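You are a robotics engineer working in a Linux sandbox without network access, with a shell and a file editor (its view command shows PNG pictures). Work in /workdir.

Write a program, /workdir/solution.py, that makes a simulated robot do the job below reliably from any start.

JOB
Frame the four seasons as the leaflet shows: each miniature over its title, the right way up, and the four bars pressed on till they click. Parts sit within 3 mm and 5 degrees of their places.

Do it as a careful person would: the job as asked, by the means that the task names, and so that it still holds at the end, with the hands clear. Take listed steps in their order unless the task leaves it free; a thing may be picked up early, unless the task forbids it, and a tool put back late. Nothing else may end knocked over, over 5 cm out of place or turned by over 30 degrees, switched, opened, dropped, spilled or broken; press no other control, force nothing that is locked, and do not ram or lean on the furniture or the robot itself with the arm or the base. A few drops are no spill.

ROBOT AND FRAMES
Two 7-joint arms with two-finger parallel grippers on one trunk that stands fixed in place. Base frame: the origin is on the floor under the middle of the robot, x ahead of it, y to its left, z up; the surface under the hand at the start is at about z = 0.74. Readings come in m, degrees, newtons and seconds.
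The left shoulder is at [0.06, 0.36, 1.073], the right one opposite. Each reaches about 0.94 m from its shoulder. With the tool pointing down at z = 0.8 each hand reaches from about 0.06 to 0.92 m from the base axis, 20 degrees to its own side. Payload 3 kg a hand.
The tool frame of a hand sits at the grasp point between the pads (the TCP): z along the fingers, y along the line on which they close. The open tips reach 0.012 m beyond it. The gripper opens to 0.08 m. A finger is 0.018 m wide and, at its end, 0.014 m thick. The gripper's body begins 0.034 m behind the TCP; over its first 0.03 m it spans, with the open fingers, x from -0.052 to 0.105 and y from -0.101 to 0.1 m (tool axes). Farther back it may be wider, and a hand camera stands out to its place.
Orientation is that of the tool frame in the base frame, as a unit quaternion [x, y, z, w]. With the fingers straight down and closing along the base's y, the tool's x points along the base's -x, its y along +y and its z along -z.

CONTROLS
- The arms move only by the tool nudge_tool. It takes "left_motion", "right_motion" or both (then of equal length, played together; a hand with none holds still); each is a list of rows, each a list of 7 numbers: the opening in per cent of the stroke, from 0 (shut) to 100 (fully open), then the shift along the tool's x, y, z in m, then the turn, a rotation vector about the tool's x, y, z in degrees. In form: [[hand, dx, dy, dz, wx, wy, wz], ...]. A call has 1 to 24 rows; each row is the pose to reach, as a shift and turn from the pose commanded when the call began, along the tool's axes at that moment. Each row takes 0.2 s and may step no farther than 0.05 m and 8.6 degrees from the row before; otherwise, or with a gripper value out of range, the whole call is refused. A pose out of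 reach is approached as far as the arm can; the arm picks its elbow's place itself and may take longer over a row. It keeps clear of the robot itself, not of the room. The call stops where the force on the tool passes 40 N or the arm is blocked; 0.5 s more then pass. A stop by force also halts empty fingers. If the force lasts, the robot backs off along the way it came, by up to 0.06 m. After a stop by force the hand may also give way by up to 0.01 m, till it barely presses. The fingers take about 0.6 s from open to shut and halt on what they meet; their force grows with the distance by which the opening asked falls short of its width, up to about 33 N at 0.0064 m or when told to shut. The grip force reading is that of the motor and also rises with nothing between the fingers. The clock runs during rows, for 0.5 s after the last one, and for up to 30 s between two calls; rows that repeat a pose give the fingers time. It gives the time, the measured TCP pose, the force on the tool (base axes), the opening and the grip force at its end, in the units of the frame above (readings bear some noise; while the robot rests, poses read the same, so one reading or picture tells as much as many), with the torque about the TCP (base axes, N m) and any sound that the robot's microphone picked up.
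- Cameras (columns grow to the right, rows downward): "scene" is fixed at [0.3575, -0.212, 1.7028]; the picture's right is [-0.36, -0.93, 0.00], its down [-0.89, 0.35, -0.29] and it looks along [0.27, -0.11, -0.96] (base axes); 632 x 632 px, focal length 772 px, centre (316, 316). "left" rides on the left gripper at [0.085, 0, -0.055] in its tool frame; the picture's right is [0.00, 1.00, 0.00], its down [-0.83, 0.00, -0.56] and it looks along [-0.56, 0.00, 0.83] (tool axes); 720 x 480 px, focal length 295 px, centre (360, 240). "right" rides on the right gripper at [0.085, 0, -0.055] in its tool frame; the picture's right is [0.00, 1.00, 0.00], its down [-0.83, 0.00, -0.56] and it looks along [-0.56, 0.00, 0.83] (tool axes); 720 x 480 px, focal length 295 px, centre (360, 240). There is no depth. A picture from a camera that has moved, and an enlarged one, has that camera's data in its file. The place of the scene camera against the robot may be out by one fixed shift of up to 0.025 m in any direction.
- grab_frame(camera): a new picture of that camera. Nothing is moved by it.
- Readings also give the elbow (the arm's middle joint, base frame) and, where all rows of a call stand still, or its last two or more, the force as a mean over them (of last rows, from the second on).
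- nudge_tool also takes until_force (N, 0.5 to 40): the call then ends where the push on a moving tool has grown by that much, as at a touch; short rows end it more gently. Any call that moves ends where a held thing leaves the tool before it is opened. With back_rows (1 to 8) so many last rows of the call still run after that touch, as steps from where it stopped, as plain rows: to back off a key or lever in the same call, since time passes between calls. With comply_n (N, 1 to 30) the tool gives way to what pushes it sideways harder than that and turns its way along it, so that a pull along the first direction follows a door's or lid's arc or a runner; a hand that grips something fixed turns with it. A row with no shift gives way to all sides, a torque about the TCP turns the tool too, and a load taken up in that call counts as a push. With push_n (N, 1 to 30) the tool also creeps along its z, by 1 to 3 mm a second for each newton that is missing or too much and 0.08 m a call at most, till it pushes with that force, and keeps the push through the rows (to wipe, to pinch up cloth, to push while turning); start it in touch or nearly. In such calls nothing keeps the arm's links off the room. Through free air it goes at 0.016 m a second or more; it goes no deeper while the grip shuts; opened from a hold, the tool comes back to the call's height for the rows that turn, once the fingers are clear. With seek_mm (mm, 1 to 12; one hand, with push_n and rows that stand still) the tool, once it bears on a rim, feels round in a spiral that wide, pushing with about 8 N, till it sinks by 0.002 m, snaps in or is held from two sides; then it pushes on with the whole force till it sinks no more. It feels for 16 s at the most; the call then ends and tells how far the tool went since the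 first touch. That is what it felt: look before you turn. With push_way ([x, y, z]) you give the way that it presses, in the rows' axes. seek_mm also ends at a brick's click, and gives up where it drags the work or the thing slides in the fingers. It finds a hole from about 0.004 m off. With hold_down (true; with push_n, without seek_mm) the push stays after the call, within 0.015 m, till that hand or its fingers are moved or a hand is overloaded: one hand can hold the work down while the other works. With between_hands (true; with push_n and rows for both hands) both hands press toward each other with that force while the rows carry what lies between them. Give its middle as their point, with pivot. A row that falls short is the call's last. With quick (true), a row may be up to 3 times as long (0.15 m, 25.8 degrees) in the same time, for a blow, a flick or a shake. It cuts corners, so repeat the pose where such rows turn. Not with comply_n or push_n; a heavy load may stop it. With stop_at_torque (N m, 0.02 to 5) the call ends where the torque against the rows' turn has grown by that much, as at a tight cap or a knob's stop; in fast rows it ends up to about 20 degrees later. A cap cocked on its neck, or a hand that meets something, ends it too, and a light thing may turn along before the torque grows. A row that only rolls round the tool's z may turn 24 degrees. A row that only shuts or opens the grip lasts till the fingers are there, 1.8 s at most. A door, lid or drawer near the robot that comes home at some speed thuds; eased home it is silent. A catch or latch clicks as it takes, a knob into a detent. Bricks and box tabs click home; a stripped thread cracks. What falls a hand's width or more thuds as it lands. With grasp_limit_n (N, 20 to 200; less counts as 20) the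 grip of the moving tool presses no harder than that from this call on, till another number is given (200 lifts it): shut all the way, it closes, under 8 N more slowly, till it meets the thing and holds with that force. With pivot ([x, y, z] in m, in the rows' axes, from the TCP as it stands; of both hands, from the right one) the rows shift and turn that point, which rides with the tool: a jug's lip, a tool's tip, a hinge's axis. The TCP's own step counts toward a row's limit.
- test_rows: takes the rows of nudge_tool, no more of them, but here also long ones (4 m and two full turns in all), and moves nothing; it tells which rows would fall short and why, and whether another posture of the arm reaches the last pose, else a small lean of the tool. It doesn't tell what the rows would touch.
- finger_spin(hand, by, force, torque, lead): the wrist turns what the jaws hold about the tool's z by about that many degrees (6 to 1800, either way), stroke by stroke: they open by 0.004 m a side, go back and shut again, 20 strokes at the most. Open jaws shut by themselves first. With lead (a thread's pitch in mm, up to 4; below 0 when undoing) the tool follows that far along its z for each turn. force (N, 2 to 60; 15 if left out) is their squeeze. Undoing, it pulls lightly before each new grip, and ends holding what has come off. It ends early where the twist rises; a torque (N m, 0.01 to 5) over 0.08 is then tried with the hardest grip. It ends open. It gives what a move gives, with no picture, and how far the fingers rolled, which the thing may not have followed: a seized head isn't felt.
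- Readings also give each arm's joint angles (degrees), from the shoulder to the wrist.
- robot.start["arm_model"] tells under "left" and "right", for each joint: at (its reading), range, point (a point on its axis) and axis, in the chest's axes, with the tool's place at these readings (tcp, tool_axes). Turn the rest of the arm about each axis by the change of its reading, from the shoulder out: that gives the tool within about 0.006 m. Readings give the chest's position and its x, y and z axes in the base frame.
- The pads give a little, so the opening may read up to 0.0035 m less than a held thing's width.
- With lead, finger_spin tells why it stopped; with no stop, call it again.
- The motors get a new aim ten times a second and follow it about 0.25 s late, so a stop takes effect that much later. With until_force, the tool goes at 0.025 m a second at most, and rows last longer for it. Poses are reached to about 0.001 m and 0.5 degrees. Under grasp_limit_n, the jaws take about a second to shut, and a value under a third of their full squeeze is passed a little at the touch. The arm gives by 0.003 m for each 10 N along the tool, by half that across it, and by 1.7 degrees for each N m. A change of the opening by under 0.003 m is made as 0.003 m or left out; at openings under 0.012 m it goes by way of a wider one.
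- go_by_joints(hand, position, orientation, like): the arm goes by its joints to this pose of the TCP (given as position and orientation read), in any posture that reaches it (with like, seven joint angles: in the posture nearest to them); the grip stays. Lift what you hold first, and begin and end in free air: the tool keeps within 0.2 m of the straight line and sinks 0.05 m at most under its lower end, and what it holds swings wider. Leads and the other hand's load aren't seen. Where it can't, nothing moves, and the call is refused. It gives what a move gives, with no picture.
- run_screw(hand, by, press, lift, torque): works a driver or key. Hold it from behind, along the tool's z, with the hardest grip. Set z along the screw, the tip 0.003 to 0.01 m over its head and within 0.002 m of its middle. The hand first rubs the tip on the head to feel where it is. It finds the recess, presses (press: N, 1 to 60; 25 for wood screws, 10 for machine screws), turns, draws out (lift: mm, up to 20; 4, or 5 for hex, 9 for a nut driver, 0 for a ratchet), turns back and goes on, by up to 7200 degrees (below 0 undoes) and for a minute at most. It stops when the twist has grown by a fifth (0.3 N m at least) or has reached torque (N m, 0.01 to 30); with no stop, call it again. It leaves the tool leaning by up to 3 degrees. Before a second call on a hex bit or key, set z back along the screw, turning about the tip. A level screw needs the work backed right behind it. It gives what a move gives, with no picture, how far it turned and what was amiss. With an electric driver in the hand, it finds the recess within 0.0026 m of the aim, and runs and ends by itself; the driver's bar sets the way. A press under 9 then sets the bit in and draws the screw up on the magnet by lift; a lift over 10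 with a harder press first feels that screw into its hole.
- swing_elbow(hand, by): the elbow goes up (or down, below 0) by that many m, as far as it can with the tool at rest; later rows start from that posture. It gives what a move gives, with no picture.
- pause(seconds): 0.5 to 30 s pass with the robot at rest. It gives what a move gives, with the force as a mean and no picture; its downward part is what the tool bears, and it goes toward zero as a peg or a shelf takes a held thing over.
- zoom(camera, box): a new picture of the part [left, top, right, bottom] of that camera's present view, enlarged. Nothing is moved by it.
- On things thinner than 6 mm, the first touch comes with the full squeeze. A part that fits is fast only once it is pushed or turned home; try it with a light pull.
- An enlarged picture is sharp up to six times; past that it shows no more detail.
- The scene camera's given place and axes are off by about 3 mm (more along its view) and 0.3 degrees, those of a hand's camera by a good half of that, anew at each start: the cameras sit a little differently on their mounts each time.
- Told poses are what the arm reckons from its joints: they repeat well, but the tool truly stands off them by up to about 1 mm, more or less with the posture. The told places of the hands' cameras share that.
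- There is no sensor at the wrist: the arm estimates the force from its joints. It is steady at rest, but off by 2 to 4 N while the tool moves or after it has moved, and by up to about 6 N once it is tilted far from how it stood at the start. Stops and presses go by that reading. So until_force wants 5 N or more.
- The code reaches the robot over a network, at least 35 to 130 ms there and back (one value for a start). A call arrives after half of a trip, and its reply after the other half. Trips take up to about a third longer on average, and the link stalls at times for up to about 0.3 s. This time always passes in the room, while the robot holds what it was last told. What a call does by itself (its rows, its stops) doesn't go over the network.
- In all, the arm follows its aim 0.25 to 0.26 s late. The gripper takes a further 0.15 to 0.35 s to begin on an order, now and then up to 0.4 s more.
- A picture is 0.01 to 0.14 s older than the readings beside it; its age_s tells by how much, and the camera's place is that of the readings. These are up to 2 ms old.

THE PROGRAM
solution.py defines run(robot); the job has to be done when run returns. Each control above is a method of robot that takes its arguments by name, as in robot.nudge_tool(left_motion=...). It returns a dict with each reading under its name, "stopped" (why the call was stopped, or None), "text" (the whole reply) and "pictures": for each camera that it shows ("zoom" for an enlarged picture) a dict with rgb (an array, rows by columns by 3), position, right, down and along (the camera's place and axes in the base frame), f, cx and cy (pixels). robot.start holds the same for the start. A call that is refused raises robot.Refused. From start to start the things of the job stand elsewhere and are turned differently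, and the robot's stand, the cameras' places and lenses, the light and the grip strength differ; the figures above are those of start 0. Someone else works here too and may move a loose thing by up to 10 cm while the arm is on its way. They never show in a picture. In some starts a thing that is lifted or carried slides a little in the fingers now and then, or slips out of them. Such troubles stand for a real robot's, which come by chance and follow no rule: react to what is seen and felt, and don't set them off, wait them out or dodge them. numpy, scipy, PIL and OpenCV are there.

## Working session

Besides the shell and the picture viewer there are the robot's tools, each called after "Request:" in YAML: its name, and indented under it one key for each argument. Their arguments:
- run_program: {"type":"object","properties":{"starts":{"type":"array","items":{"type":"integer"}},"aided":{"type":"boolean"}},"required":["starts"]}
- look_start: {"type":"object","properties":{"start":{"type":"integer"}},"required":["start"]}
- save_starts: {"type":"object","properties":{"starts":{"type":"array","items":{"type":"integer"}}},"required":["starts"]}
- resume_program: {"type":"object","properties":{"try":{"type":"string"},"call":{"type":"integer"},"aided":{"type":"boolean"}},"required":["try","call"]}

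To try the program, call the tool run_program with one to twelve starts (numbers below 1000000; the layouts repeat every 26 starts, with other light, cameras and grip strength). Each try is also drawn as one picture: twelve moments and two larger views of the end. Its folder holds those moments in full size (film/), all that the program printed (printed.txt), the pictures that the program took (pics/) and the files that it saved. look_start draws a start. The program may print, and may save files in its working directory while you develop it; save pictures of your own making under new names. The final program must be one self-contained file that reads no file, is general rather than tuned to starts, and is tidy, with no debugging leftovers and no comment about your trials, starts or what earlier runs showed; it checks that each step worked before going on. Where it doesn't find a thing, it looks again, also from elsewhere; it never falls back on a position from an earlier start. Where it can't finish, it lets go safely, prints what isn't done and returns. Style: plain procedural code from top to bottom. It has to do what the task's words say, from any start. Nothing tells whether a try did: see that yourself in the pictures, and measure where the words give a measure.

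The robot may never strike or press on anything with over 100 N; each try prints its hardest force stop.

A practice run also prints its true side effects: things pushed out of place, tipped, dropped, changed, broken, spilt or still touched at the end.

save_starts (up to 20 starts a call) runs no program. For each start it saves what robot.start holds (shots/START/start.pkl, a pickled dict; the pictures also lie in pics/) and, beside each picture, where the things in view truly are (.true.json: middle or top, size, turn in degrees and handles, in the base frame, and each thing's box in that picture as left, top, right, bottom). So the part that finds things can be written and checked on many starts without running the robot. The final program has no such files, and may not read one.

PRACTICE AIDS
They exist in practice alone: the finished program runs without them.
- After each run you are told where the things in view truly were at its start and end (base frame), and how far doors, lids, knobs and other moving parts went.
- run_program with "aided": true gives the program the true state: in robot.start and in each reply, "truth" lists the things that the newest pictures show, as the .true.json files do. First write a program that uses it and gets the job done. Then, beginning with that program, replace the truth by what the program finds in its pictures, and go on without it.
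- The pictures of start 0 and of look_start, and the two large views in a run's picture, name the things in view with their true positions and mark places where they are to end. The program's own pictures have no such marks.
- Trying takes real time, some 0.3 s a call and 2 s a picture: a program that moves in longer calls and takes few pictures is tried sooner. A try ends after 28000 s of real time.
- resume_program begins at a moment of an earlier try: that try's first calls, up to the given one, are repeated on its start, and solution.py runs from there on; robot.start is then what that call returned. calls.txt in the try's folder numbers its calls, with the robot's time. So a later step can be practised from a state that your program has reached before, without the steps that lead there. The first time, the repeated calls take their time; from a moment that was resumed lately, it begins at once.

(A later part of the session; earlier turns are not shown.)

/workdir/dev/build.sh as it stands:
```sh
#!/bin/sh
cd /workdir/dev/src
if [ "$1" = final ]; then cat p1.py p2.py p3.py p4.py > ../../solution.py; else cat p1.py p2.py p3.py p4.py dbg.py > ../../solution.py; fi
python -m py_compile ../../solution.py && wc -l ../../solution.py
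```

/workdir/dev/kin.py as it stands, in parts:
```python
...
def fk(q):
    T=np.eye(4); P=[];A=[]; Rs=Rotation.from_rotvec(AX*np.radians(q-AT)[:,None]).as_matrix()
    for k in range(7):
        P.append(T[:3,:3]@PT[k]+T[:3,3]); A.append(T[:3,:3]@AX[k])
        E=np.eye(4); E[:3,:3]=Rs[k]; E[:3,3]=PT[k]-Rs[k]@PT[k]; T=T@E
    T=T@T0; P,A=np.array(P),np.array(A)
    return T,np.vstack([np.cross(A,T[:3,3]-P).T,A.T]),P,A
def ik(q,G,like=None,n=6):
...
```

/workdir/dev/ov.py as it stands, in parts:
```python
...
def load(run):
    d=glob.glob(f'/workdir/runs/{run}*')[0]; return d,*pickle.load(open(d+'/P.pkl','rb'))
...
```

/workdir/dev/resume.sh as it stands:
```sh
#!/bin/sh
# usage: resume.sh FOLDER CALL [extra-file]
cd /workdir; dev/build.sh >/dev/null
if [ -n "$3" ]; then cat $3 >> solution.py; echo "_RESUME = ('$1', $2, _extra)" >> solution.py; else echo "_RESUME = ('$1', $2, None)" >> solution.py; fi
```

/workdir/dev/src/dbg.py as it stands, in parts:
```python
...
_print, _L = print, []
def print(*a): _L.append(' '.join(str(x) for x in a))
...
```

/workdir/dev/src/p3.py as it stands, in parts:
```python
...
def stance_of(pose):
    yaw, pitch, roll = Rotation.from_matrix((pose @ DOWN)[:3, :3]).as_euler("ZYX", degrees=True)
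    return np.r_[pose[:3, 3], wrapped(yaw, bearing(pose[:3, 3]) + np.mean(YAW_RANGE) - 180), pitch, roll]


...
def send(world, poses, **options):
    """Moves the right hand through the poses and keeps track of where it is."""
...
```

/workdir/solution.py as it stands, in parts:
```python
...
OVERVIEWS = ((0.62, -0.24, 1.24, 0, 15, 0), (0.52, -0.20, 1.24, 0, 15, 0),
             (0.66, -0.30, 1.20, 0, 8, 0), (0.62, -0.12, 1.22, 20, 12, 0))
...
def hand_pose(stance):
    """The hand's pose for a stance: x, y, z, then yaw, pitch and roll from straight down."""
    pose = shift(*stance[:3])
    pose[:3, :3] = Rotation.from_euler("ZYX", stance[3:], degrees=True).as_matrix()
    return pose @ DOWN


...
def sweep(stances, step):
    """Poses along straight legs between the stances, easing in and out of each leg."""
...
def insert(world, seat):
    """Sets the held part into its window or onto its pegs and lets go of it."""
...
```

```bash
cd /workdir && ls runs | tail -12; cat dev/kin.py; grep -vE "^  (grip|ERR|face|bar|fit)" runs/021_start6/log.txt | cut -c1-230 | head -90
```

```text
017_start0
017_start12
018_start0
019_start0
020_start0
020_start12
021_start1
021_start2
021_start3
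021_start4
021_start5
021_start6
import pickle,numpy as np
from scipy.spatial.transform import Rotation
_s=pickle.load(open('/workdir/shots/8/start.pkl','rb')); _m=_s['arm_model']['right']
AT,PT,AX,RANGE=np.array(_m['at']),np.array(_m['point'])+(0,0,1.073),np.array(_m['axis']),np.array(_m['range'])
AX/=np.linalg.norm(AX,axis=1,keepdims=True)
T0=np.eye(4); T0[:3,3]=np.array(_m['tcp'])+(0,0,1.073); T0[:3,:3]=Rotation.from_matrix(np.array(_m['tool_axes']).T).as_matrix()
def fk(q):
    T=np.eye(4); P=[];A=[]; Rs=Rotation.from_rotvec(AX*np.radians(q-AT)[:,None]).as_matrix()
    for k in range(7):
        P.append(T[:3,:3]@PT[k]+T[:3,3]); A.append(T[:3,:3]@AX[k])
        E=np.eye(4); E[:3,:3]=Rs[k]; E[:3,3]=PT[k]-Rs[k]@PT[k]; T=T@E
    T=T@T0; P,A=np.array(P),np.array(A)
    return T,np.vstack([np.cross(A,T[:3,3]-P).T,A.T]),P,A
def ik(q,G,like=None,n=6):
    q=np.array(q,float)
    for _ in range(n if like is None else 60):
        T,J,P,A=fk(q); e=np.r_[G[:3,3]-T[:3,3],Rotation.from_matrix(G[:3,:3]@T[:3,:3].T).as_rotvec()]
        Ji=J.T@np.linalg.inv(J@J.T+1e-5*np.eye(6)); d=np.degrees(Ji@e)
        if like is not None: d+=.3*(np.eye(7)-Ji@J)@(like-q)
        q=np.clip(q+d*min(1,10/max(abs(d).max(),1e-9)),*RANGE.T)
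        if like is None and abs(d).max()<.05: break
    return q
if __name__=='__main__':
    import glob; np.set_printoptions(precision=1,suppress=True)
    L=pickle.load(open(glob.glob('/workdir/runs/010*/P.pkl')[0],'rb'))
    for a,b in zip(L,L[1:]):
        if b[0]!='go': continue
        q=np.array(a[1]); w=Rotation.from_matrix(b[3][:3,:3]@a[3][:3,:3].T).as_rotvec()
        for s in np.linspace(0,1,15):
            G=np.eye(4); G[:3,3]=a[3][:3,3]*(1-s)+b[3][:3,3]*s; G[:3,:3]=Rotation.from_rotvec(w*s).as_matrix()@a[3][:3,:3]; q=ik(q,G)
        print(np.array(b[1])-a[1],q-b[1])
    G=np.eye(4); G[:3,3]=.62,-.24,1.24; G[:3,:3]=Rotation.from_euler('y',15,degrees=True).as_matrix()@np.diag([-1,1,-1.])
    for k in (-15,-25,-35): q=ik([4.2,15.5,8.5,71.2,1,108.2,12.7],G,like=np.array([12-k,15.5,k,71,0,108,12])); print(q,fk(q)[2][3]*100)
@1 survey
survey [6.1s] board (0.661,-0.197,0.7400,-94) wall -0.532 foot 0.888 front 0.344 clutter 1602 sum(0.817,-0.381,0.7400,88) spr(0.773,-0.473,0.7400,33) win(0.665,-0.390,0.7400,39) aut(0.546,-0.410,0.7400,-75) lon(0.852,-0.188,0.7400
calibrate [0.7s] mount [-1.17 -0.76  2.6  -0.13  0.09  0.15] table 0.7400
@18 survey
survey [4.9s] board (0.662,-0.197,0.7400,-94) wall -0.532 foot 0.888 front 0.346 clutter 1625 sum(0.817,-0.381,0.7400,88) spr(0.773,-0.472,0.7400,33) win(0.666,-0.390,0.7400,38) aut(0.547,-0.410,0.7400,-75) lon(0.809,-0.200,0.7400
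next_move [0.0s] seat 0 summer [-90.   0.   0.] place None
pick [0.3s] summer w=0.067 stance [ 0.82 -0.38  0.77 -2.54  0.1   0.16] grip [ 0.67 -0.01  0.05  0.04 -0.26  0.01]
@33 insert
  t=84.1 row 7 (right hand): the force on the tool changed by as much as  [] F=[-1.2, 0.6, 0.8] w=0.067
  LOW [-0.1  -0.01  0.14 -0.06 -0.22  0.19]
SEATED [-0.26 -0.74 -0.74 -0.89  0.01  0.17]
@46 survey
survey [5.1s] board (0.662,-0.197,0.7400,-94) wall -0.532 foot 0.888 front 0.350 clutter 1643 spr(0.773,-0.472,0.7400,33) win(0.666,-0.389,0.7400,38) aut(0.548,-0.409,0.7400,-75) lon(0.809,-0.200,0.7400,-92) lon(0.852,-0.189,0.740
next_move [1.7s] seat 1 spring [-96. -16.   0.] place (0.455,-0.402,0.7400,78)
pick [0.3s] spring w=0.0673 stance [  0.77  -0.46   0.77 -62.79 -16.44  -0.02] grip [-4.18 -0.2   0.38 -0.43  0.57  0.9 ]
  t=138.3 row 8 (right hand): the force on the tool changed by as much as  [] F=[-1.0, 0.0, 1.6] w=0.0673
@68 survey
! t 146.7 follow travel stopped in row 7 (right hand): the arm was blocked (forearm on somethi ['the right forearm leant on something, up to 75 N', 'hardest press of base, trunk or arm so far: 41 N']
  t=146.7 row 7 (right hand): the arm was blocked (forearm on something ou ['the right forearm leant on something, up to 75 N', 'hardest press of base, trunk or arm so far: 41 N'] F=[-0.1, -1.1, -0.1] w=0.0793
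survey TROUBLE a move was stopped: stopped in row 7 (right hand): the arm was blocked (forearm on something outside); the commanded pose is now the measured one
Looking again: a move was stopped: stopped in row 7 (right hand): the arm was blocked (forearm on something outside); the commanded pose is now the measured one.
! t 148.0 set_opening recover None ['the right forearm leant on something, up to 35 N', 'hardest press of base, trunk or arm so far: 41 N']
  t=148.0  ['the right forearm leant on something, up to 35 N', 'hardest press of base, trunk or arm so far: 41 N'] F=[-0.1, -1.0, -0.1] w=0.0793
! t 149.4 set_opening recover None ['the right forearm leant on something, up to 28 N', 'hardest press of base, trunk or arm so far: 41 N']
  t=149.4  ['the right forearm leant on something, up to 28 N', 'hardest press of base, trunk or arm so far: 41 N'] F=[-0.2, -1.0, -0.1] w=0.0793
! t 150.8 set_opening let_go None ['the right forearm leant on something, up to 28 N', 'hardest press of base, trunk or arm so far: 41 N']
  t=150.8  ['the right forearm leant on something, up to 28 N', 'hardest press of base, trunk or arm so far: 41 N'] F=[0.0, -1.0, -0.1] w=0.0793
! t 152.1 follow move stopped in row 2 (right hand): the arm was blocked (forearm on somethi ['the right forearm leant on something, up to 50 N', 'hardest press of base, trunk or arm so far: 49 N']
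  t=152.1 row 2 (right hand): the arm was blocked (forearm on something ou ['the right forearm leant on something, up to 50 N', 'hardest press of base, trunk or arm so far: 49 N'] F=[0.4, 0.2, 0.1] w=0.0793
@74 survey
! t 153.5 set_opening survey None ['the right forearm leant on something, up to 40 N', 'hardest press of base, trunk or arm so far: 49 N']
  t=153.5  ['the right forearm leant on something, up to 40 N', 'hardest press of base, trunk or arm so far: 49 N'] F=[-0.1, 0.9, -0.2] w=0.0793
! t 155.1 follow travel stopped in row 2 (right hand): the arm was blocked (forearm on somethi ['the right forearm leant on something, up to 47 N', 'hardest press of base, trunk or arm so far: 49 N']
  t=155.1 row 2 (right hand): the arm was blocked (forearm on something ou ['the right forearm leant on something, up to 47 N', 'hardest press of base, trunk or arm so far: 49 N'] F=[0.1, -0.1, -0.7] w=0.0793
survey TROUBLE a move was stopped: stopped in row 2 (right hand): the arm was blocked (forearm on something outside); the commanded pose is now the measured one
Looking again: a move was stopped: stopped in row 2 (right hand): the arm was blocked (forearm on something outside); the commanded pose is now the measured one.
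! t 156.5 set_opening recover None ['hardest press of base, trunk or arm so far: 49 N']
  t=156.5  ['hardest press of base, trunk or arm so far: 49 N'] F=[-0.2, -0.3, -0.8] w=0.0793
! t 157.9 set_opening recover None ['hardest press of base, trunk or arm so far: 49 N']
  t=157.9  ['hardest press of base, trunk or arm so far: 49 N'] F=[-0.3, -0.4, -0.9] w=0.0793
! t 159.2 set_opening let_go None ['hardest press of base, trunk or arm so far: 49 N']
  t=159.2  ['hardest press of base, trunk or arm so far: 49 N'] F=[-0.2, -0.4, -0.8] w=0.0793
! t 160.3 follow move stopped in row 3 (right hand): the arm was blocked (forearm on somethi ['the right forearm leant on something, up to 16 N', 'hardest press of base, trunk or arm so far: 49 N']
  t=160.3 row 3 (right hand): the arm was blocked (forearm on something ou ['the right forearm leant on something, up to 16 N', 'hardest press of base, trunk or arm so far: 49 N'] F=[-0.6, 0.0, -0.2] w=0.0793
@80 survey
! t 161.7 set_opening survey None ['the right forearm leant on something, up to 5 N', 'hardest press of base, trunk or arm so far: 49 N']
  t=161.7  ['the right forearm leant on something, up to 5 N', 'hardest press of base, trunk or arm so far: 49 N'] F=[-0.7, 0.1, -0.1] w=0.0793
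! t 163.3 follow travel stopped in row 2 (right hand): the arm was blocked (forearm on somethi ['the right forearm leant on something, up to 34 N', 'hardest press of base, trunk or arm so far: 49 N']
  t=163.3 row 2 (right hand): the arm was blocked (forearm on something ou ['the right forearm leant on something, up to 34 N', 'hardest press of base, trunk or arm so far: 49 N'] F=[0.0, 0.3, 0.2] w=0.0793
survey TROUBLE a move was stopped: stopped in row 2 (right hand): the arm was blocked (forearm on something outside); the commanded pose is now the measured one
Looking again: a move was stopped: stopped in row 2 (right hand): the arm was blocked (forearm on something outside); the commanded pose is now the measured one.
! t 164.7 set_opening recover None ['hardest press of base, trunk or arm so far: 49 N']
  t=164.7  ['hardest press of base, trunk or arm so far: 49 N'] F=[0.0, 0.4, 0.2] w=0.0793
! t 166.1 set_opening recover None ['hardest press of base, trunk or arm so far: 49 N']
  t=166.1  ['hardest press of base, trunk or arm so far: 49 N'] F=[0.1, 0.4, 0.1] w=0.0793
! t 167.4 set_opening let_go None ['hardest press of base, trunk or arm so far: 49 N']
  t=167.4  ['hardest press of base, trunk or arm so far: 49 N'] F=[0.1, 0.3, 0.2] w=0.0793
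! t 168.6 follow move stopped in row 4 (right hand): the arm was blocked (forearm on somethi ['the right forearm leant on something, up to 16 N', 'hardest press of base, trunk or arm so far: 49 N']
  t=168.6 row 4 (right hand): the arm was blocked (forearm on something ou ['the right forearm leant on something, up to 16 N', 'hardest press of base, trunk or arm so far: 49 N'] F=[0.9, 0.8, -1.0] w=0.0793
@86 survey
! t 170.0 set_opening survey None ['the right forearm leant on something, up to 8 N', 'hardest press of base, trunk or arm so far: 49 N']
  t=170.0  ['the right forearm leant on something, up to 8 N', 'hardest press of base, trunk or arm so far: 49 N'] F=[1.0, 0.9, -1.0] w=0.0793
! t 171.7 follow travel stopped in row 2 (right hand): the arm was blocked; the commanded pose ['the right forearm leant on something, up to 37 N', 'hardest press of base, trunk or arm so far: 49 N']
  t=171.7 row 2 (right hand): the arm was blocked; the commanded pose is n ['the right forearm leant on something, up to 37 N', 'hardest press of base, trunk or arm so far: 49 N'] F=[1.4, 0.3, -0.7] w=0.0793
survey TROUBLE a move was stopped: stopped in row 2 (right hand): the arm was blocked; the commanded pose is now the measured one
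Looking again: a move was stopped: stopped in row 2 (right hand): the arm was blocked; the commanded pose is now the measured one.
! t 173.0 set_opening recover None ['hardest press of base, trunk or arm so far: 49 N']
  t=173.0  ['hardest press of base, trunk or arm so far: 49 N'] F=[1.2, 0.3, -0.8] w=0.0793
! t 174.4 set_opening recover None ['hardest press of base, trunk or arm so far: 49 N']
  t=174.4  ['hardest press of base, trunk or arm so far: 49 N'] F=[1.2, 0.2, -0.9] w=0.0793
! t 175.8 set_opening let_go None ['hardest press of base, trunk or arm so far: 49 N']
  t=175.8  ['hardest press of base, trunk or arm so far: 49 N'] F=[1.2, 0.2, -0.8] w=0.0793
! t 177.1 follow move stopped in row 4 (right hand): the arm was blocked; the commanded pose ['the right forearm leant on something, up to 13 N', 'hardest press of base, trunk or arm so far: 49 N']
  t=177.1 row 4 (right hand): the arm was blocked; the commanded pose is n ['the right forearm leant on something, up to 13 N', 'hardest press of base, trunk or arm so far: 49 N'] F=[0.1, -0.3, 0.2] w=0.0793
@92 survey
! t 178.5 set_opening survey None ['the right forearm leant on something, up to 9 N', 'hardest press of base, trunk or arm so far: 49 N']
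  t=178.5  ['the right forearm leant on something, up to 9 N', 'hardest press of base, trunk or arm so far: 49 N'] F=[0.1, -0.2, 0.1] w=0.0793
! t 180.2 follow travel stopped in row 2 (right hand): the arm was blocked (forearm on somethi ['the right forearm leant on something, up to 29 N', 'hardest press of base, trunk or arm so far: 49 N']
  t=180.2 row 2 (right hand): the arm was blocked (forearm on something ou ['the right forearm leant on something, up to 29 N', 'hardest press of base, trunk or arm so far: 49 N'] F=[0.3, -0.5, -0.4] w=0.0793
survey TROUBLE a move was stopped: stopped in row 2 (right hand): the arm was blocked (forearm on something outside); the commanded pose is now the measured one
Looking again: a move was stopped: stopped in row 2 (right hand): the arm was blocked (forearm on something outside); the commanded pose is now the measured one.
! t 181.6 set_opening recover None ['hardest press of base, trunk or arm so far: 49 N']
  t=181.6  ['hardest press of base, trunk or arm so far: 49 N'] F=[0.0, 0.0, -0.2] w=0.0793
! t 183.0 set_opening recover None ['hardest press of base, trunk or arm so far: 49 N']
  t=183.0  ['hardest press of base, trunk or arm so far: 49 N'] F=[-0.1, 0.0, -0.1] w=0.0793
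! t 184.3 set_opening let_go None ['hardest press of base, trunk or arm so far: 49 N']
  t=184.3  ['hardest press of base, trunk or arm so far: 49 N'] F=[-0.2, -0.1, -0.3] w=0.0793
! t 185.9 follow move stopped in row 5 (right hand): the arm was blocked; the commanded pose ['the right forearm leant on something, up to 12 N', 'hardest press of base, trunk or arm so far: 49 N']
  t=185.9 row 5 (right hand): the arm was blocked; the commanded pose is n ['the right forearm leant on something, up to 12 N', 'hardest press of base, trunk or arm so far: 49 N'] F=[0.0, -1.1, 0.6] w=0.0793
@98 survey
```

```bash
cd /workdir && ls runs/021_start6 | grep -v "^v" ; ls runs/021_start6/film | head -20; sed -n 60,72p runs/021_start6/calls.txt | cut -c1-250; grep -vE "^  (grip|ERR|face|bar|fit)" runs/021_start3/log.txt | grep -v "hardest press of base, trunk or arm so far: [0-9]* N'\]$" | cut -c1-200 | awk '/forearm/{c++} c<3' | tail -22
```

```text
P.pkl
S.pkl
calls.txt
faces.pkl
film
film.png
log.txt
pics
printed.txt
solution.py
00_0s.png
01_25s.png
02_43s.png
03_60s.png
04_80s.png
05_109s.png
06_130s.png
07_155s.png
08_183s.png
09_213s.png
10_257s.png
11_298s.png
60 124.3 s nudge_tool
61 124.3 s zoom
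62 130.0 s nudge_tool
63 134.1 s nudge_tool
64 134.2 s zoom
65 136.0 s nudge_tool
66 138.3 s nudge_tool
67 140.1 s nudge_tool
68 142.4 s nudge_tool
69 143.8 s nudge_tool
70 146.7 s nudge_tool
71 148.0 s nudge_tool
72 149.4 s nudge_tool
@1 survey
survey [5.3s] board (0.601,-0.198,0.7400,171) wall -0.532 foot 0.888 front 0.344 clutter 1467 sum(0.820,-0.467,0.7400,86) spr(0.764,-0.372,0.7400,93) win(0.708,-0.472,0.7400,-40) aut(0.624,-0.366,0.74
calibrate [0.8s] mount [-1.88  0.23  2.88  0.05 -0.03  0.1 ] table 0.7404
@18 survey
survey [5.2s] board (0.602,-0.199,0.7404,171) wall -0.534 foot 0.886 front 0.348 clutter 1566 sum(0.819,-0.468,0.7404,86) spr(0.763,-0.374,0.7404,93) win(0.708,-0.473,0.7404,-39) aut(0.625,-0.367,0.74
next_move [2.0s] seat 0 summer [180.  -8.   5.] place (0.528,-0.404,0.7404,86)
pick [0.4s] summer w=0.0474 stance [  0.82  -0.46   0.77 -93.81  -7.78   5.19] grip [ 0.63  0.53 -1.21  4.28  0.18 -0.31]
  t=84.4 row 8 (right hand): the force on the tool changed by as much as  [] F=[-2.0, -0.3, -1.0] w=0.0474
@40 survey
! t 92.4 follow travel stopped in row 10 (right hand): the arm was blocked (forearm on someth ['the right forearm leant on something, up to 47 N']
  t=92.4 row 10 (right hand): the arm was blocked (forearm on something o ['the right forearm leant on something, up to 47 N'] F=[-2.0, 0.5, -0.9] w=0.0795
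```

View /workdir/runs/021_start6/film/07_155s.png

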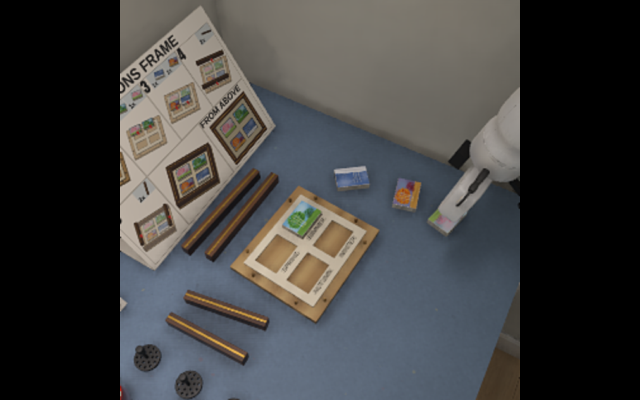

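```bash
cd /workdir && python -c "
import pickle,numpy as np
np.set_printoptions(precision=3,suppress=True,linewidth=150)
s=pickle.load(open('shots/8/start.pkl','rb')); print(s.keys()); m=s['arm_model']; print(m.keys())
for k,v in m['right'].items(): print(k,np.array(v))
print(s['right_joint angles'] if 'right_joint angles' in s else [k for k in s if 'joint' in k]); print(s['text'][:1500])
"; cat dev/lay.py
```

```text
dict_keys(['stopped', 'text', 'time_s', 'left_position', 'left_orientation', 'left_ft_force', 'left_ft_torque', 'left_gripper_width', 'left_gripper_force', 'left_joint angles', 'left_elbow', 'right_position', 'right_orientation', 'right_ft_force', 'right_ft_torque', 'right_gripper_width', 'right_gripper_force', 'right_joint angles', 'right_elbow', 'chest position', 'chest axes', 'pictures', 'arm_model'])
dict_keys(['left', 'right'])
at [ -9.4  -34.08  -1.03 151.75  -0.61  62.38 -10.2 ]
range [[-164.  164.]
 [ -99.   99.]
 [-164.  164.]
 [   6.  174.]
 [-164.  164.]
 [ -33.  179.]
 [-209.  119.]]
point [[ 0.06  -0.36   0.   ]
 [ 0.06  -0.36   0.   ]
 [-0.115 -0.331  0.262]
 [-0.048 -0.344  0.308]
 [ 0.325 -0.41   0.203]
 [ 0.325 -0.41   0.203]
 [ 0.412 -0.425  0.096]]
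axis [[ 0.     0.     1.   ]
 [ 0.163  0.987  0.   ]
 [-0.553  0.091  0.828]
 [ 0.178  0.984  0.01 ]
 [ 0.872 -0.153 -0.464]
 [ 0.173  0.985  0.001]
 [-0.001  0.001 -1.   ]]
slides [False False False False False False False]
tcp [ 0.411 -0.425 -0.004]
tool_axes [[-1.    -0.004  0.001]
 [-0.004  1.     0.001]
 [-0.001  0.001 -1.   ]]
[-9.4, -34.1, -1.0, 151.7, -0.6, 62.4, -10.2]
time_s: 0.0
left_position: [0.5834, -0.0365, 1.0444]
left_orientation: [0.0, 1.0, 0.0, 0.0]
left_ft_force: [0.0, 0.0, 0.0]
left_ft_torque: [0.0, 0.0, 0.0]
left_gripper_width: 0.08
left_gripper_force: 0.1
left_joint angles: [30.1, 20.3, 8.1, 95.2, -3.1, 64.7, 39.1]
left_elbow: [0.2151, 0.2569, 1.3408]
right_position: [0.4117, -0.4249, 1.0686]
right_orientation: [-0.002, 1.0, 0.0, 0.0]
right_ft_force: [0.0, 0.0, 0.0]
right_ft_torque: [0.0, 0.0, 0.0]
right_gripper_width: 0.08
right_gripper_force: 0.0
right_joint angles: [-9.4, -34.1, -1.0, 151.7, -0.6, 62.4, -10.2]
right_elbow: [-0.047, -0.3438, 1.381]
chest position: [0.0001, 0.0001, 1.073]
chest axes: [[1.0, 0.0004, 0.0], [-0.0004, 1.0, 0.0], [0.0, 0.0, 1.0]]
import pickle, numpy as np, cv2, json
def truth(s):
    T={}
    for c in ['scene','left','right']:
        for t in json.load(open(f'/workdir/shots/{s%26}/pics/000_{c}.true.json'))['things']:
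            T[(t['name'],tuple(t['centre']))]=t
    return list(T.values())
if __name__=='__main__':
  for s in range(26):
    T=truth(s)
    L=[t for t in T if 'leaflet' in t['name']]
    far=sorted([(round(float(np.hypot(t['centre'][0]-.06,t['centre'][1]+.36)),3),t['name'][:6]) for t in T if 'bar' in t['name'] or 'mini' in t['name']])[::-1][:4]
    print(s,far,[(l['name'],l['centre'],l['size'],l['yaw'],l['tilt'],l['foot_top_z']) for l in L],[ (t['centre'][:2],t['yaw']) for t in T if 'grid' in t['name']][:1])
```

```bash
cd /workdir && cat > dev/t11.py <<'E'
import sys; sys.path.insert(0,'/workdir/dev'); sys.path.insert(0,'/workdir')
from kin import *
import solution as S
np.set_printoptions(precision=3,suppress=True,linewidth=160)
wall=-0.532
def go(q,stances):
    for G in S.sweep([np.array(s,float) for s in stances],0.02): q=ik(q,G)
    T,J,P,A=fk(q); print(stances[-1],q.round(0),'elbow',P[3],'ax4',A[3],'wrist',P[4], 'clr',round(P[3][1]-wall,3), round((P[3]-0.111*A[3])[1]-wall,3)); return q
O=S.OVERVIEWS[0]
q=ik([4.2,15.5,8.5,71.2,1,108.2,12.7],S.hand_pose(O),like=np.array(S.ELBOW_INWARD)); q=go(q,[O,O])
a=(0.77,-0.46,0.81,-63,-16,0); q=go(q,[O,a])
b=(0.455,-0.40,0.81,-18,-16,0); q=go(q,[a,b])
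c=(0.455,-0.40,0.88,-18,-16,0); q=go(q,[b,c])
for s in (.2,.4,.6,.8,1):
    d=tuple(np.round(np.array(c)*(1-s)+np.array(O)*s,3).tolist()); q=go(q,[c if s==.2 else e,d]); e=d
E
python dev/t11.py
```

```text
(0.62, -0.24, 1.24, 0, 15, 0) [ 35.  17. -31.  71.  10. 109.   6.] elbow [ 0.215 -0.302  1.355] ax4 [-0.095  0.984 -0.15 ] wrist [ 0.589 -0.25   1.463] clr 0.23 0.121
(0.77, -0.46, 0.81, -63, -16, 0) [ 25.  54. -37.  92.  25.  36.  46.] elbow [ 0.348 -0.279  1.204] ax4 [-0.027  0.874 -0.484] wrist [ 0.661 -0.386  0.992] clr 0.253 0.156
(0.455, -0.4, 0.81, -18, -16, 0) [  8.  13.  -8. 163.  17. -12.   2.] elbow [ 0.211 -0.349  1.362] ax4 [-0.013  0.999 -0.031] wrist [ 0.319 -0.359  0.985] clr 0.183 0.072
(0.455, -0.4, 0.88, -18, -16, 0) [ 109.   11. -102.  164.   41.    6.  -15.] elbow [ 0.123 -0.295  1.387] ax4 [-0.103  0.978 -0.182] wrist [ 0.33  -0.335  1.056] clr 0.237 0.129
(0.488, -0.368, 0.952, -14.4, -9.8, 0.0) [ 119.   27. -114.  154.   40.   35.  -14.] elbow [ 0.072 -0.225  1.37 ] ax4 [-0.032  0.91  -0.413] wrist [ 0.378 -0.318  1.141] clr 0.307 0.206
(0.521, -0.336, 1.024, -10.8, -3.6, 0.0) [ 117.   29. -117.  140.   32.   55.  -10.] elbow [ 0.07  -0.218  1.367] ax4 [ 0.041  0.899 -0.436] wrist [ 0.426 -0.303  1.225] clr 0.314 0.214
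(0.554, -0.304, 1.096, -7.2, 2.6, 0.0) [ 112.   24. -113.  123.   23.   71.   -5.] elbow [ 0.093 -0.24   1.375] ax4 [ 0.048  0.926 -0.374] wrist [ 0.477 -0.287  1.307] clr 0.292 0.189
(0.587, -0.272, 1.168, -3.6, 8.8, 0.0) [ 93.  11. -90. 102.  12.  87.   4.] elbow [ 0.139 -0.295  1.383] ax4 [-0.049  0.98  -0.193] wrist [ 0.532 -0.275  1.386] clr 0.237 0.128
(0.62, -0.24, 1.24, 0.0, 15.0, 0.0) [ 58.  28. -68.  70.  25. 113.  -3.] elbow [ 0.217 -0.251  1.338] ax4 [ 0.106  0.896 -0.432] wrist [ 0.589 -0.235  1.463] clr 0.281 0.182
```

```bash
cd /workdir && cat > dev/x1.py <<'E'

def _extra(world, *a):
    def rep(tag, r):
        _print(tag, r['right_joint angles'], r['right_elbow'], str(r['stopped'])[:40])
    rep('now', send(world, [world.hand] * 2))
    s = stance_of(world.hand); _print(s)
    def go(st):
        for p in [sweep([stance_of(world.hand), np.array(st, float)], 0.04)]:
            rep(f'go {st}', send(world, p + [p[-1]] * 2))
    r = world.robot.swing_elbow(hand='right', by=0.2); rep('swing up', r); _print([l for l in r['text'].split('\n') if not l.startswith(('left', 'right', 'chest'))], r['right_position'])
    for z in (0.84, 0.87, 0.90):
        go([*s[:2].round(3), z, *s[3:].round()])
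    r = world.robot.swing_elbow(hand='right', by=0.2); rep('swing up', r)
    go([0.55, -0.33, 0.9, 0, 0, 0])
    r = world.robot.swing_elbow(hand='right', by=0.2); rep('swing up', r)
    go([0.65, -0.33, 0.9, 0, 0, 0])
    r = world.robot.swing_elbow(hand='right', by=0.2); rep('swing up', r)
    for y in (-45, -90, -45, 0, 30, 60):
        go([0.65, -0.33, 0.9, y, 0, 0])
    r = world.robot.swing_elbow(hand='right', by=0.2); rep('swing up', r); _print(r['time_s'], r['right_position'])
    r = world.robot.swing_elbow(hand='right', by=-0.01); rep('swing down', r); _print(r['time_s'], r['right_position'])
E
dev/resume.sh 021_start6 68 dev/x1.py
```

```text
(no output)
```

Request:
resume_program:
  try: "021_start6"
  call: 68

```text
start 6: the program ran to its end; ended at 169 s after 18 calls; force stops 0; side effects: none; picture: runs/022_start6/film.png
truly, at the start (base frame, m): frame backboard middle [0.663, -0.199, 0.752], turned -94.0 degrees; autumn miniature middle [0.547, -0.411, 0.748], turned -75.0 degrees; winter miniature middle [0.666, -0.391, 0.748], turned 38.0 degrees; spring miniature middle [0.773, -0.474, 0.748], turned 33.0 degrees; summer miniature middle [0.818, -0.383, 0.748], turned 88.0 degrees; long frame bar middle [0.81, -0.202, 0.752], turned -92.0 degrees; short frame bar middle [0.723, -0.021, 0.752], turned -80.0 degrees; long frame bar middle [0.853, -0.191, 0.752], turned -94.0 degrees; short frame bar middle [0.722, 0.037, 0.752], turned -87.0 degrees; rinsing grid middle [0.615, 0.112, 0.767], turned 90.0 degrees; yellow rinsing cup middle [0.615, 0.195, 0.762], turned 90.0 degrees; rinsing grid middle [0.703, 0.112, 0.767], turned 90.0 degrees; blue rinsing cup middle [0.703, 0.195, 0.762], turned 90.0 degrees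; rinsing grid middle [0.791, 0.112, 0.767], turned 90.0 degrees; red rinsing cup middle [0.791, 0.195, 0.762], turned 90.0 degrees; brush washer base middle [0.675, 0.35, 0.758], turned -90.0 degrees
truly, at the end (base frame, m): frame backboard middle [0.663, -0.199, 0.752], turned -94.0 degrees; autumn miniature middle [0.547, -0.411, 0.748], turned -75.0 degrees; winter miniature middle [0.666, -0.391, 0.748], turned 38.0 degrees; spring miniature middle [0.455, -0.401, 0.748], turned 76.0 degrees; summer miniature middle [0.699, -0.244, 0.762], turned -94.0 degrees; long frame bar middle [0.81, -0.202, 0.752], turned -92.0 degrees; short frame bar middle [0.723, -0.021, 0.752], turned -80.0 degrees; long frame bar middle [0.853, -0.191, 0.752], turned -94.0 degrees; short frame bar middle [0.722, 0.037, 0.752], turned -87.0 degrees; frame leaflet middle [0.984, -0.23, 0.873], turned -90.0 degrees; yellow rinsing cup middle [0.615, 0.195, 0.762], turned 90.0 degrees; brush washer base middle [0.675, 0.35, 0.758], turned -90.0 degrees; red ringed brush middle [0.67, 0.482, 0.761], turned -90.0 degrees; yellow ringed brush middle [0.67, 0.513, 0.761], turned -90.0 degrees
13.6] [0.2128, -0.4001, 1.359] None
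go [0.65, -0.33, 0.9, -45, 0, 0] [142.8, -21.6, -139.4, 123.6, -22.0, 41.7, 40.7] [0.2319, -0.4231, 1.3442] stopped in row 6 (right hand): the arm w
go [0.65, -0.33, 0.9, -90, 0, 0] [148.0, -20.2, -144.4, 123.2, -18.8, 41.3, 42.8] [0.2322, -0.4107, 1.3462] stopped in row 3 (right hand): the arm w
go [0.65, -0.33, 0.9, -45, 0, 0] [145.5, -23.5, -141.5, 120.1, -22.0, 43.3, 54.3] [0.2419, -0.4231, 1.337] stopped in row 4 (right hand): the arm w
go [0.65, -0.33, 0.9, 0, 0, 0] [150.3, -22.2, -146.3, 119.9, -18.8, 42.8, 50.1] [0.2411, -0.411, 1.3399] stopped in row 3 (right hand): the arm w
go [0.65, -0.33, 0.9, 30, 0, 0] [148.9, -22.8, -144.5, 119.7, -20.4, 43.0, 42.5] [0.2421, -0.414, 1.3379] stopped in row 4 (right hand): the arm w
go [0.65, -0.33, 0.9, 60, 0, 0] [150.6, -22.3, -146.1, 119.8, -19.6, 42.6, 36.1] [0.242, -0.4101, 1.3388] stopped in row 3 (right hand): the arm w
swing up [150.6, -22.4, -146.1, 119.9, -19.7, 42.6, 36.1] [0.242, -0.4101, 1.3388] None
167.7 [0.6413, -0.3242, 0.9037]
swing down [145.2, -23.9, -140.4, 119.6, -23.7, 43.6, 38.7] [0.243, -0.423, 1.3359] stopped (right hand): the arm was blocke
168.8 [0.6411, -0.3242, 0.9043]
! t 155.3 go _extra stopped in row 4 (right hand): the arm was blocked; the commanded pose ['the right forearm leant on something, up to 44 N']
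! t 158.1 go _extra stopped in row 6 (right hand): the arm was blocked (forearm on somethi ['the right forearm leant on something, up to 12 N']
! t 159.9 go _extra stopped in row 3 (right hand): the arm was blocked; the commanded pose ['the right forearm leant on something, up to 37 N', 'hardest press of base, trunk or arm so far: 33 N']
! t 161.2 go _extra stopped in row 4 (right hand): the arm was blocked (forearm on somethi ['the right forearm leant on something, up to 18 N', 'hardest press of base, trunk or arm so far: 33 N']
! t 162.9 go _extra stopped in row 3 (right hand): the arm was blocked; the commanded pose ['the right forearm leant on something, up to 23 N', 'hardest press of base, trunk or arm so far: 33 N']
! t 164.9 go _extra stopped in row 4 (right hand): the arm was blocked; the commanded pose ['the right forearm leant on something, up to 45 N', 'hardest press of base, trunk or arm so far: 43 N']
! t 166.9 go _extra stopped in row 3 (right hand): the arm was blocked (forearm on somethi ['the right forearm leant on something, up to 41 N', 'hardest press of base, trunk or arm so far: 43 N']
END filled [0] elbow 0.108 cpu 1
```

```bash
cd /workdir && head -16 runs/022_start6/printed.txt | cut -c1-200
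```

```text
now [18.8, 16.6, -26.1, 167.2, -15.0, -19.5, 20.4] [0.2239, -0.342, 1.355] None
[  0.43  -0.4    0.8  -10.69 -16.69  -0.64]
swing up [18.8, 16.6, -26.1, 167.2, -15.0, -19.5, 20.4] [0.2239, -0.342, 1.355] None
['time_s: 144.3'] [0.4278, -0.3963, 0.796]
go [np.float64(0.428), np.float64(-0.396), 0.84, np.float64(-11.0), np.float64(-17.0), np.float64(-1.0)] [40.5, 4.3, -42.6, 170.4, 5.3, -10.3, 4.3] [0.16, -0.3482, 1.3839] None
go [np.float64(0.428), np.float64(-0.396), 0.87, np.float64(-11.0), np.float64(-17.0), np.float64(-1.0)] [107.2, 14.6, -94.4, 164.1, 71.8, 6.5, -45.2] [0.1171, -0.2659, 1.3801] None
go [np.float64(0.428), np.float64(-0.396), 0.9, np.float64(-11.0), np.float64(-17.0), np.float64(-1.0)] [118.7, 27.9, -106.4, 165.3, 69.7, 19.7, -40.9] [0.068, -0.2109, 1.3632] None
swing up [160.5, 13.8, -162.9, 171.9, 4.6, 4.4, 4.4] [0.0691, -0.3381, 1.3992] None
go [0.55, -0.33, 0.9, 0, 0, 0] [135.8, -9.6, -133.3, 139.1, -12.8, 34.6, 12.7] [0.1801, -0.393, 1.375] None
swing up [135.8, -9.6, -133.3, 139.1, -12.7, 34.6, 12.7] [0.1801, -0.393, 1.375] None
go [0.65, -0.33, 0.9, 0, 0, 0] [136.6, -18.8, -133.7, 128.8, -21.9, 39.6, 18.5] [0.214, -0.424, 1.354] stopped in row 4 (right hand): the arm w
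swing up [148.1, -15.8, -145.3, 129.3, -14.8, 38.2, 13.6] [0.2128, -0.4001, 1.359] None
go [0.65, -0.33, 0.9, -45, 0, 0] [142.8, -21.6, -139.4, 123.6, -22.0, 41.7, 40.7] [0.2319, -0.4231, 1.3442] stopped in row 6 (right hand): the arm w
go [0.65, -0.33, 0.9, -90, 0, 0] [148.0, -20.2, -144.4, 123.2, -18.8, 41.3, 42.8] [0.2322, -0.4107, 1.3462] stopped in row 3 (right hand): the arm w
go [0.65, -0.33, 0.9, -45, 0, 0] [145.5, -23.5, -141.5, 120.1, -22.0, 43.3, 54.3] [0.2419, -0.4231, 1.337] stopped in row 4 (right hand): the arm w
go [0.65, -0.33, 0.9, 0, 0, 0] [150.3, -22.2, -146.3, 119.9, -18.8, 42.8, 50.1] [0.2411, -0.411, 1.3399] stopped in row 3 (right hand): the arm w
```

```bash
cd /workdir && cat dev/t3.py; cat dev/ov.py; grep -h "^survey" runs/02[01]*/log.txt | awk '{print $5,$6,$7,$8,$9,$10}' | cut -c1-11 | sort | uniq -c
```

```text
import sys,time
sys.path.insert(0,'dev')
exec(''.join(open(f'dev/src/p{k}.py').read() for k in (1,2,3,4)))
from lay import truth
np.set_printoptions(precision=1,suppress=True)
def make(s):
    T=truth(s); w=Record(table=.74,filled=[],loose=[],held=None); cl=[]
    for t in T:
        n=t['name']; P=lying(*t['centre'][:2],.74,t['yaw'])
        if 'backboard' in n: w.board=P
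        elif 'mini' in n: w.loose.append(Record(kind=n.split()[0],pose=P))
        elif 'long' in n: w.loose.append(Record(kind='long bar',pose=P))
        elif 'short' in n: w.loose.append(Record(kind='short bar',pose=P@turn(z=90)))
        elif 'grid' in n:
            gx,gy=t['centre'][:2]; cl+=[(gx+r*np.cos(a),gy+r*np.sin(a)) for r in (0,.01,.022) for a in np.arange(0,6.3,.2)]
    cl=np.array(cl); gx=cl[:,0].mean(); gy=cl[:,1].mean()
    g=np.array([t['centre'][:2] for t in T if 'grid' in t['name']]).min(0); w.foot=g[0]+.273; w.wall=g[1]-.647; w.front=.345; w.clutter=cKDTree(cl); return w,T
if __name__=='__main__':
  for s in map(int,sys.argv[1:]):
    w,T=make(s); o=f'{s}: '; t0=time.time()
    for it in range(20):
        if len(w.filled)==8: break
        seat=next_seat(w)
        try: part,g,pl=next_move(w,seat)
        except Trouble as e:
            o+=f' [{seat} FAIL]'; part=[p for p in w.loose if p.kind==SEATS[seat][0]][0]; pl=None
        if pl is None: w.loose=[p for p in w.loose if p is not part]; w.filled.append(seat); continue
        gap=grasp_room(w,part.pose,g,loose_boxes(w,part)+board_boxes(w))
        e=Rotation.from_matrix((g.pose@DOWN)[:3,:3]).as_euler('ZYX',degrees=True)
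        o+=f' [{seat}{part.kind[:3]} {np.round(e).astype(int)} a{(g.pose@shift(z=TIP))[0,3]*1e3:.0f} g{gap*1e3:.1f} {np.linalg.norm(pl[:2,3]-part.pose[:2,3]):.2f}/{wrapped(yaw_of(pl)-yaw_of(part.pose)):.0f}]'
        part.pose=pl
    print(' '.join(o.split()),f'{time.time()-t0:.0f}s',flush=True)
import sys,pickle,glob
exec(''.join(open(f'/workdir/dev/src/p{k}.py').read() for k in (1,2,3,4)))
np.set_printoptions(precision=2,suppress=True,linewidth=160)
def load(run):
    d=glob.glob(f'/workdir/runs/{run}*')[0]; return d,*pickle.load(open(d+'/P.pkl','rb'))
def view_of(d,P,n):
    p=P[n-1]; rgb=cv2.imread(f'{d}/v{n:03d}.jpg')[...,::-1]
    v=make_view(dict(rgb=rgb,position=p['told'][:3,3],right=p['told'][:3,0],down=p['told'][:3,1],along=p['told'][:3,2],f=p['f'],cx=p['centre'][0],cy=p['centre'][1]),hand_boxes(p['hand'],p['width']))
    v.camera=p['camera']; return v,p
def draw(im,v,marks,pose,boxes,k=1):
    e=find_edges(v,marks,pose,boxes,.0007)
    if not len(e[0]): return
    m=misses(v,v.camera,pose,e); pixel=np.linalg.norm(v.camera[:3,3]-pose[:3,3])/v.f
    for q,mm,st in zip(project(v,v.camera,placed(pose,e[0][:,:3])),m,e[3]):
        c=(0,255,0) if abs(mm)<max(.0004/pixel,.8) and st>2 else (0,255,255) if abs(mm)<max(.0004/pixel,.8) else (0,0,255)
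        cv2.circle(im,(int((q[0]-.5)*16),int((q[1]-.5)*16)),20,c,-1,cv2.LINE_AA,4)
if __name__=='__main__':
    d,P,F=load(sys.argv[1]); ims=[]
    for n in map(int,sys.argv[2:]):
        v,p=view_of(d,P,n); im=v.rgb[...,::-1].astype('u1').copy()
        for k,who,cam,pose,guess,*rest in F:
            if k==n and rest: draw(im,v,rest[0],pose,rest[1])
        cv2.putText(im,str(n),(5,25),0,.8,(255,255,255),2); ims.append(im)
    if len(ims)%2: ims.append(ims[0]*0)
    cv2.imwrite('/workdir/dev/a.png',np.vstack([np.hstack(ims[k:k+2]) for k in range(0,len(ims),2)]))
      1 wall -0.530
     30 wall -0.532
     34 wall -0.534
     17 wall -0.536
      1 wall -0.540
      2 wall -0.548
      1 wall -0.578
     22 wall -0.582
     13 wall -0.584
      1 wall -0.586
     11 was stopped
```

```bash
cd /workdir && python dev/lay.py | cut -c1-260
```

```text
0 [(0.75, 'long f'), (0.707, 'long f'), (0.7, 'summer'), (0.641, 'spring')] [] [([0.565, 0.062], 90.0)]
1 [(0.756, 'long f'), (0.707, 'summer'), (0.7, 'long f'), (0.66, 'spring')] [] [([0.565, 0.062], 90.0)]
2 [(0.852, 'long f'), (0.779, 'long f'), (0.774, 'summer'), (0.748, 'spring')] [] [([0.665, 0.062], 90.0)]
3 [(0.782, 'long f'), (0.766, 'summer'), (0.755, 'long f'), (0.702, 'spring')] [] [([0.615, 0.112], 90.0)]
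4 [(0.802, 'long f'), (0.781, 'short '), (0.779, 'summer'), (0.738, 'long f')] [] [([0.615, 0.112], 90.0)]
5 [(0.807, 'long f'), (0.765, 'long f'), (0.757, 'summer'), (0.73, 'short ')] [] [([0.615, 0.112], 90.0)]
6 [(0.811, 'long f'), (0.772, 'short '), (0.766, 'long f'), (0.758, 'summer')] [] [([0.615, 0.112], 90.0)]
7 [(0.802, 'spring'), (0.796, 'long f'), (0.783, 'summer'), (0.78, 'short ')] [] [([0.665, 0.062], 90.0)]
8 [(0.746, 'summer'), (0.734, 'long f'), (0.684, 'long f'), (0.657, 'short ')] [] [([0.565, 0.012], 90.0)]
9 [(0.849, 'long f'), (0.82, 'summer'), (0.791, 'long f'), (0.765, 'short ')] [] [([0.665, 0.112], 90.0)]
10 [(0.807, 'long f'), (0.776, 'summer'), (0.751, 'long f'), (0.698, 'spring')] [] [([0.615, 0.112], 90.0)]
11 [(0.807, 'long f'), (0.777, 'short '), (0.771, 'summer'), (0.771, 'long f')] [] [([0.703, 0.112], 90.0)]
12 [(0.758, 'long f'), (0.73, 'long f'), (0.717, 'short '), (0.712, 'summer')] [] [([0.565, 0.112], 90.0)]
13 [(0.83, 'long f'), (0.816, 'long f'), (0.767, 'summer'), (0.74, 'spring')] [] [([0.665, 0.112], 90.0)]
14 [(0.849, 'summer'), (0.828, 'long f'), (0.774, 'long f'), (0.75, 'short ')] [] [([0.665, 0.112], 90.0)]
15 [(0.749, 'long f'), (0.72, 'short '), (0.716, 'summer'), (0.696, 'long f')] [] [([0.565, 0.112], 90.0)]
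16 [(0.799, 'long f'), (0.764, 'long f'), (0.755, 'summer'), (0.681, 'spring')] [] [([0.615, 0.062], 90.0)]
17 [(0.787, 'long f'), (0.722, 'long f'), (0.695, 'spring'), (0.677, 'short ')] [] [([0.615, 0.112], 90.0)]
18 [(0.807, 'long f'), (0.775, 'summer'), (0.771, 'long f'), (0.705, 'short ')] [] [([0.703, 0.112], 90.0)]
19 [(0.762, 'long f'), (0.735, 'short '), (0.725, 'summer'), (0.725, 'long f')] [] [([0.653, 0.112], 90.0)]
20 [(0.785, 'long f'), (0.76, 'summer'), (0.717, 'long f'), (0.7, 'short ')] [] [([0.703, 0.112], 90.0)]
21 [(0.806, 'long f'), (0.776, 'long f'), (0.765, 'summer'), (0.738, 'spring')] [] [([0.615, 0.112], 90.0)]
22 [(0.867, 'long f'), (0.811, 'long f'), (0.781, 'short '), (0.775, 'spring')] [] [([0.665, 0.112], 90.0)]
23 [(0.862, 'long f'), (0.818, 'long f'), (0.801, 'spring'), (0.768, 'summer')] [] [([0.665, 0.112], 90.0)]
24 [(0.809, 'long f'), (0.765, 'short '), (0.763, 'long f'), (0.715, 'summer')] [] [([0.615, 0.112], 90.0)]
25 [(0.758, 'long f'), (0.719, 'short '), (0.712, 'long f'), (0.698, 'summer')] [] [([0.565, 0.112], 90.0)]
```

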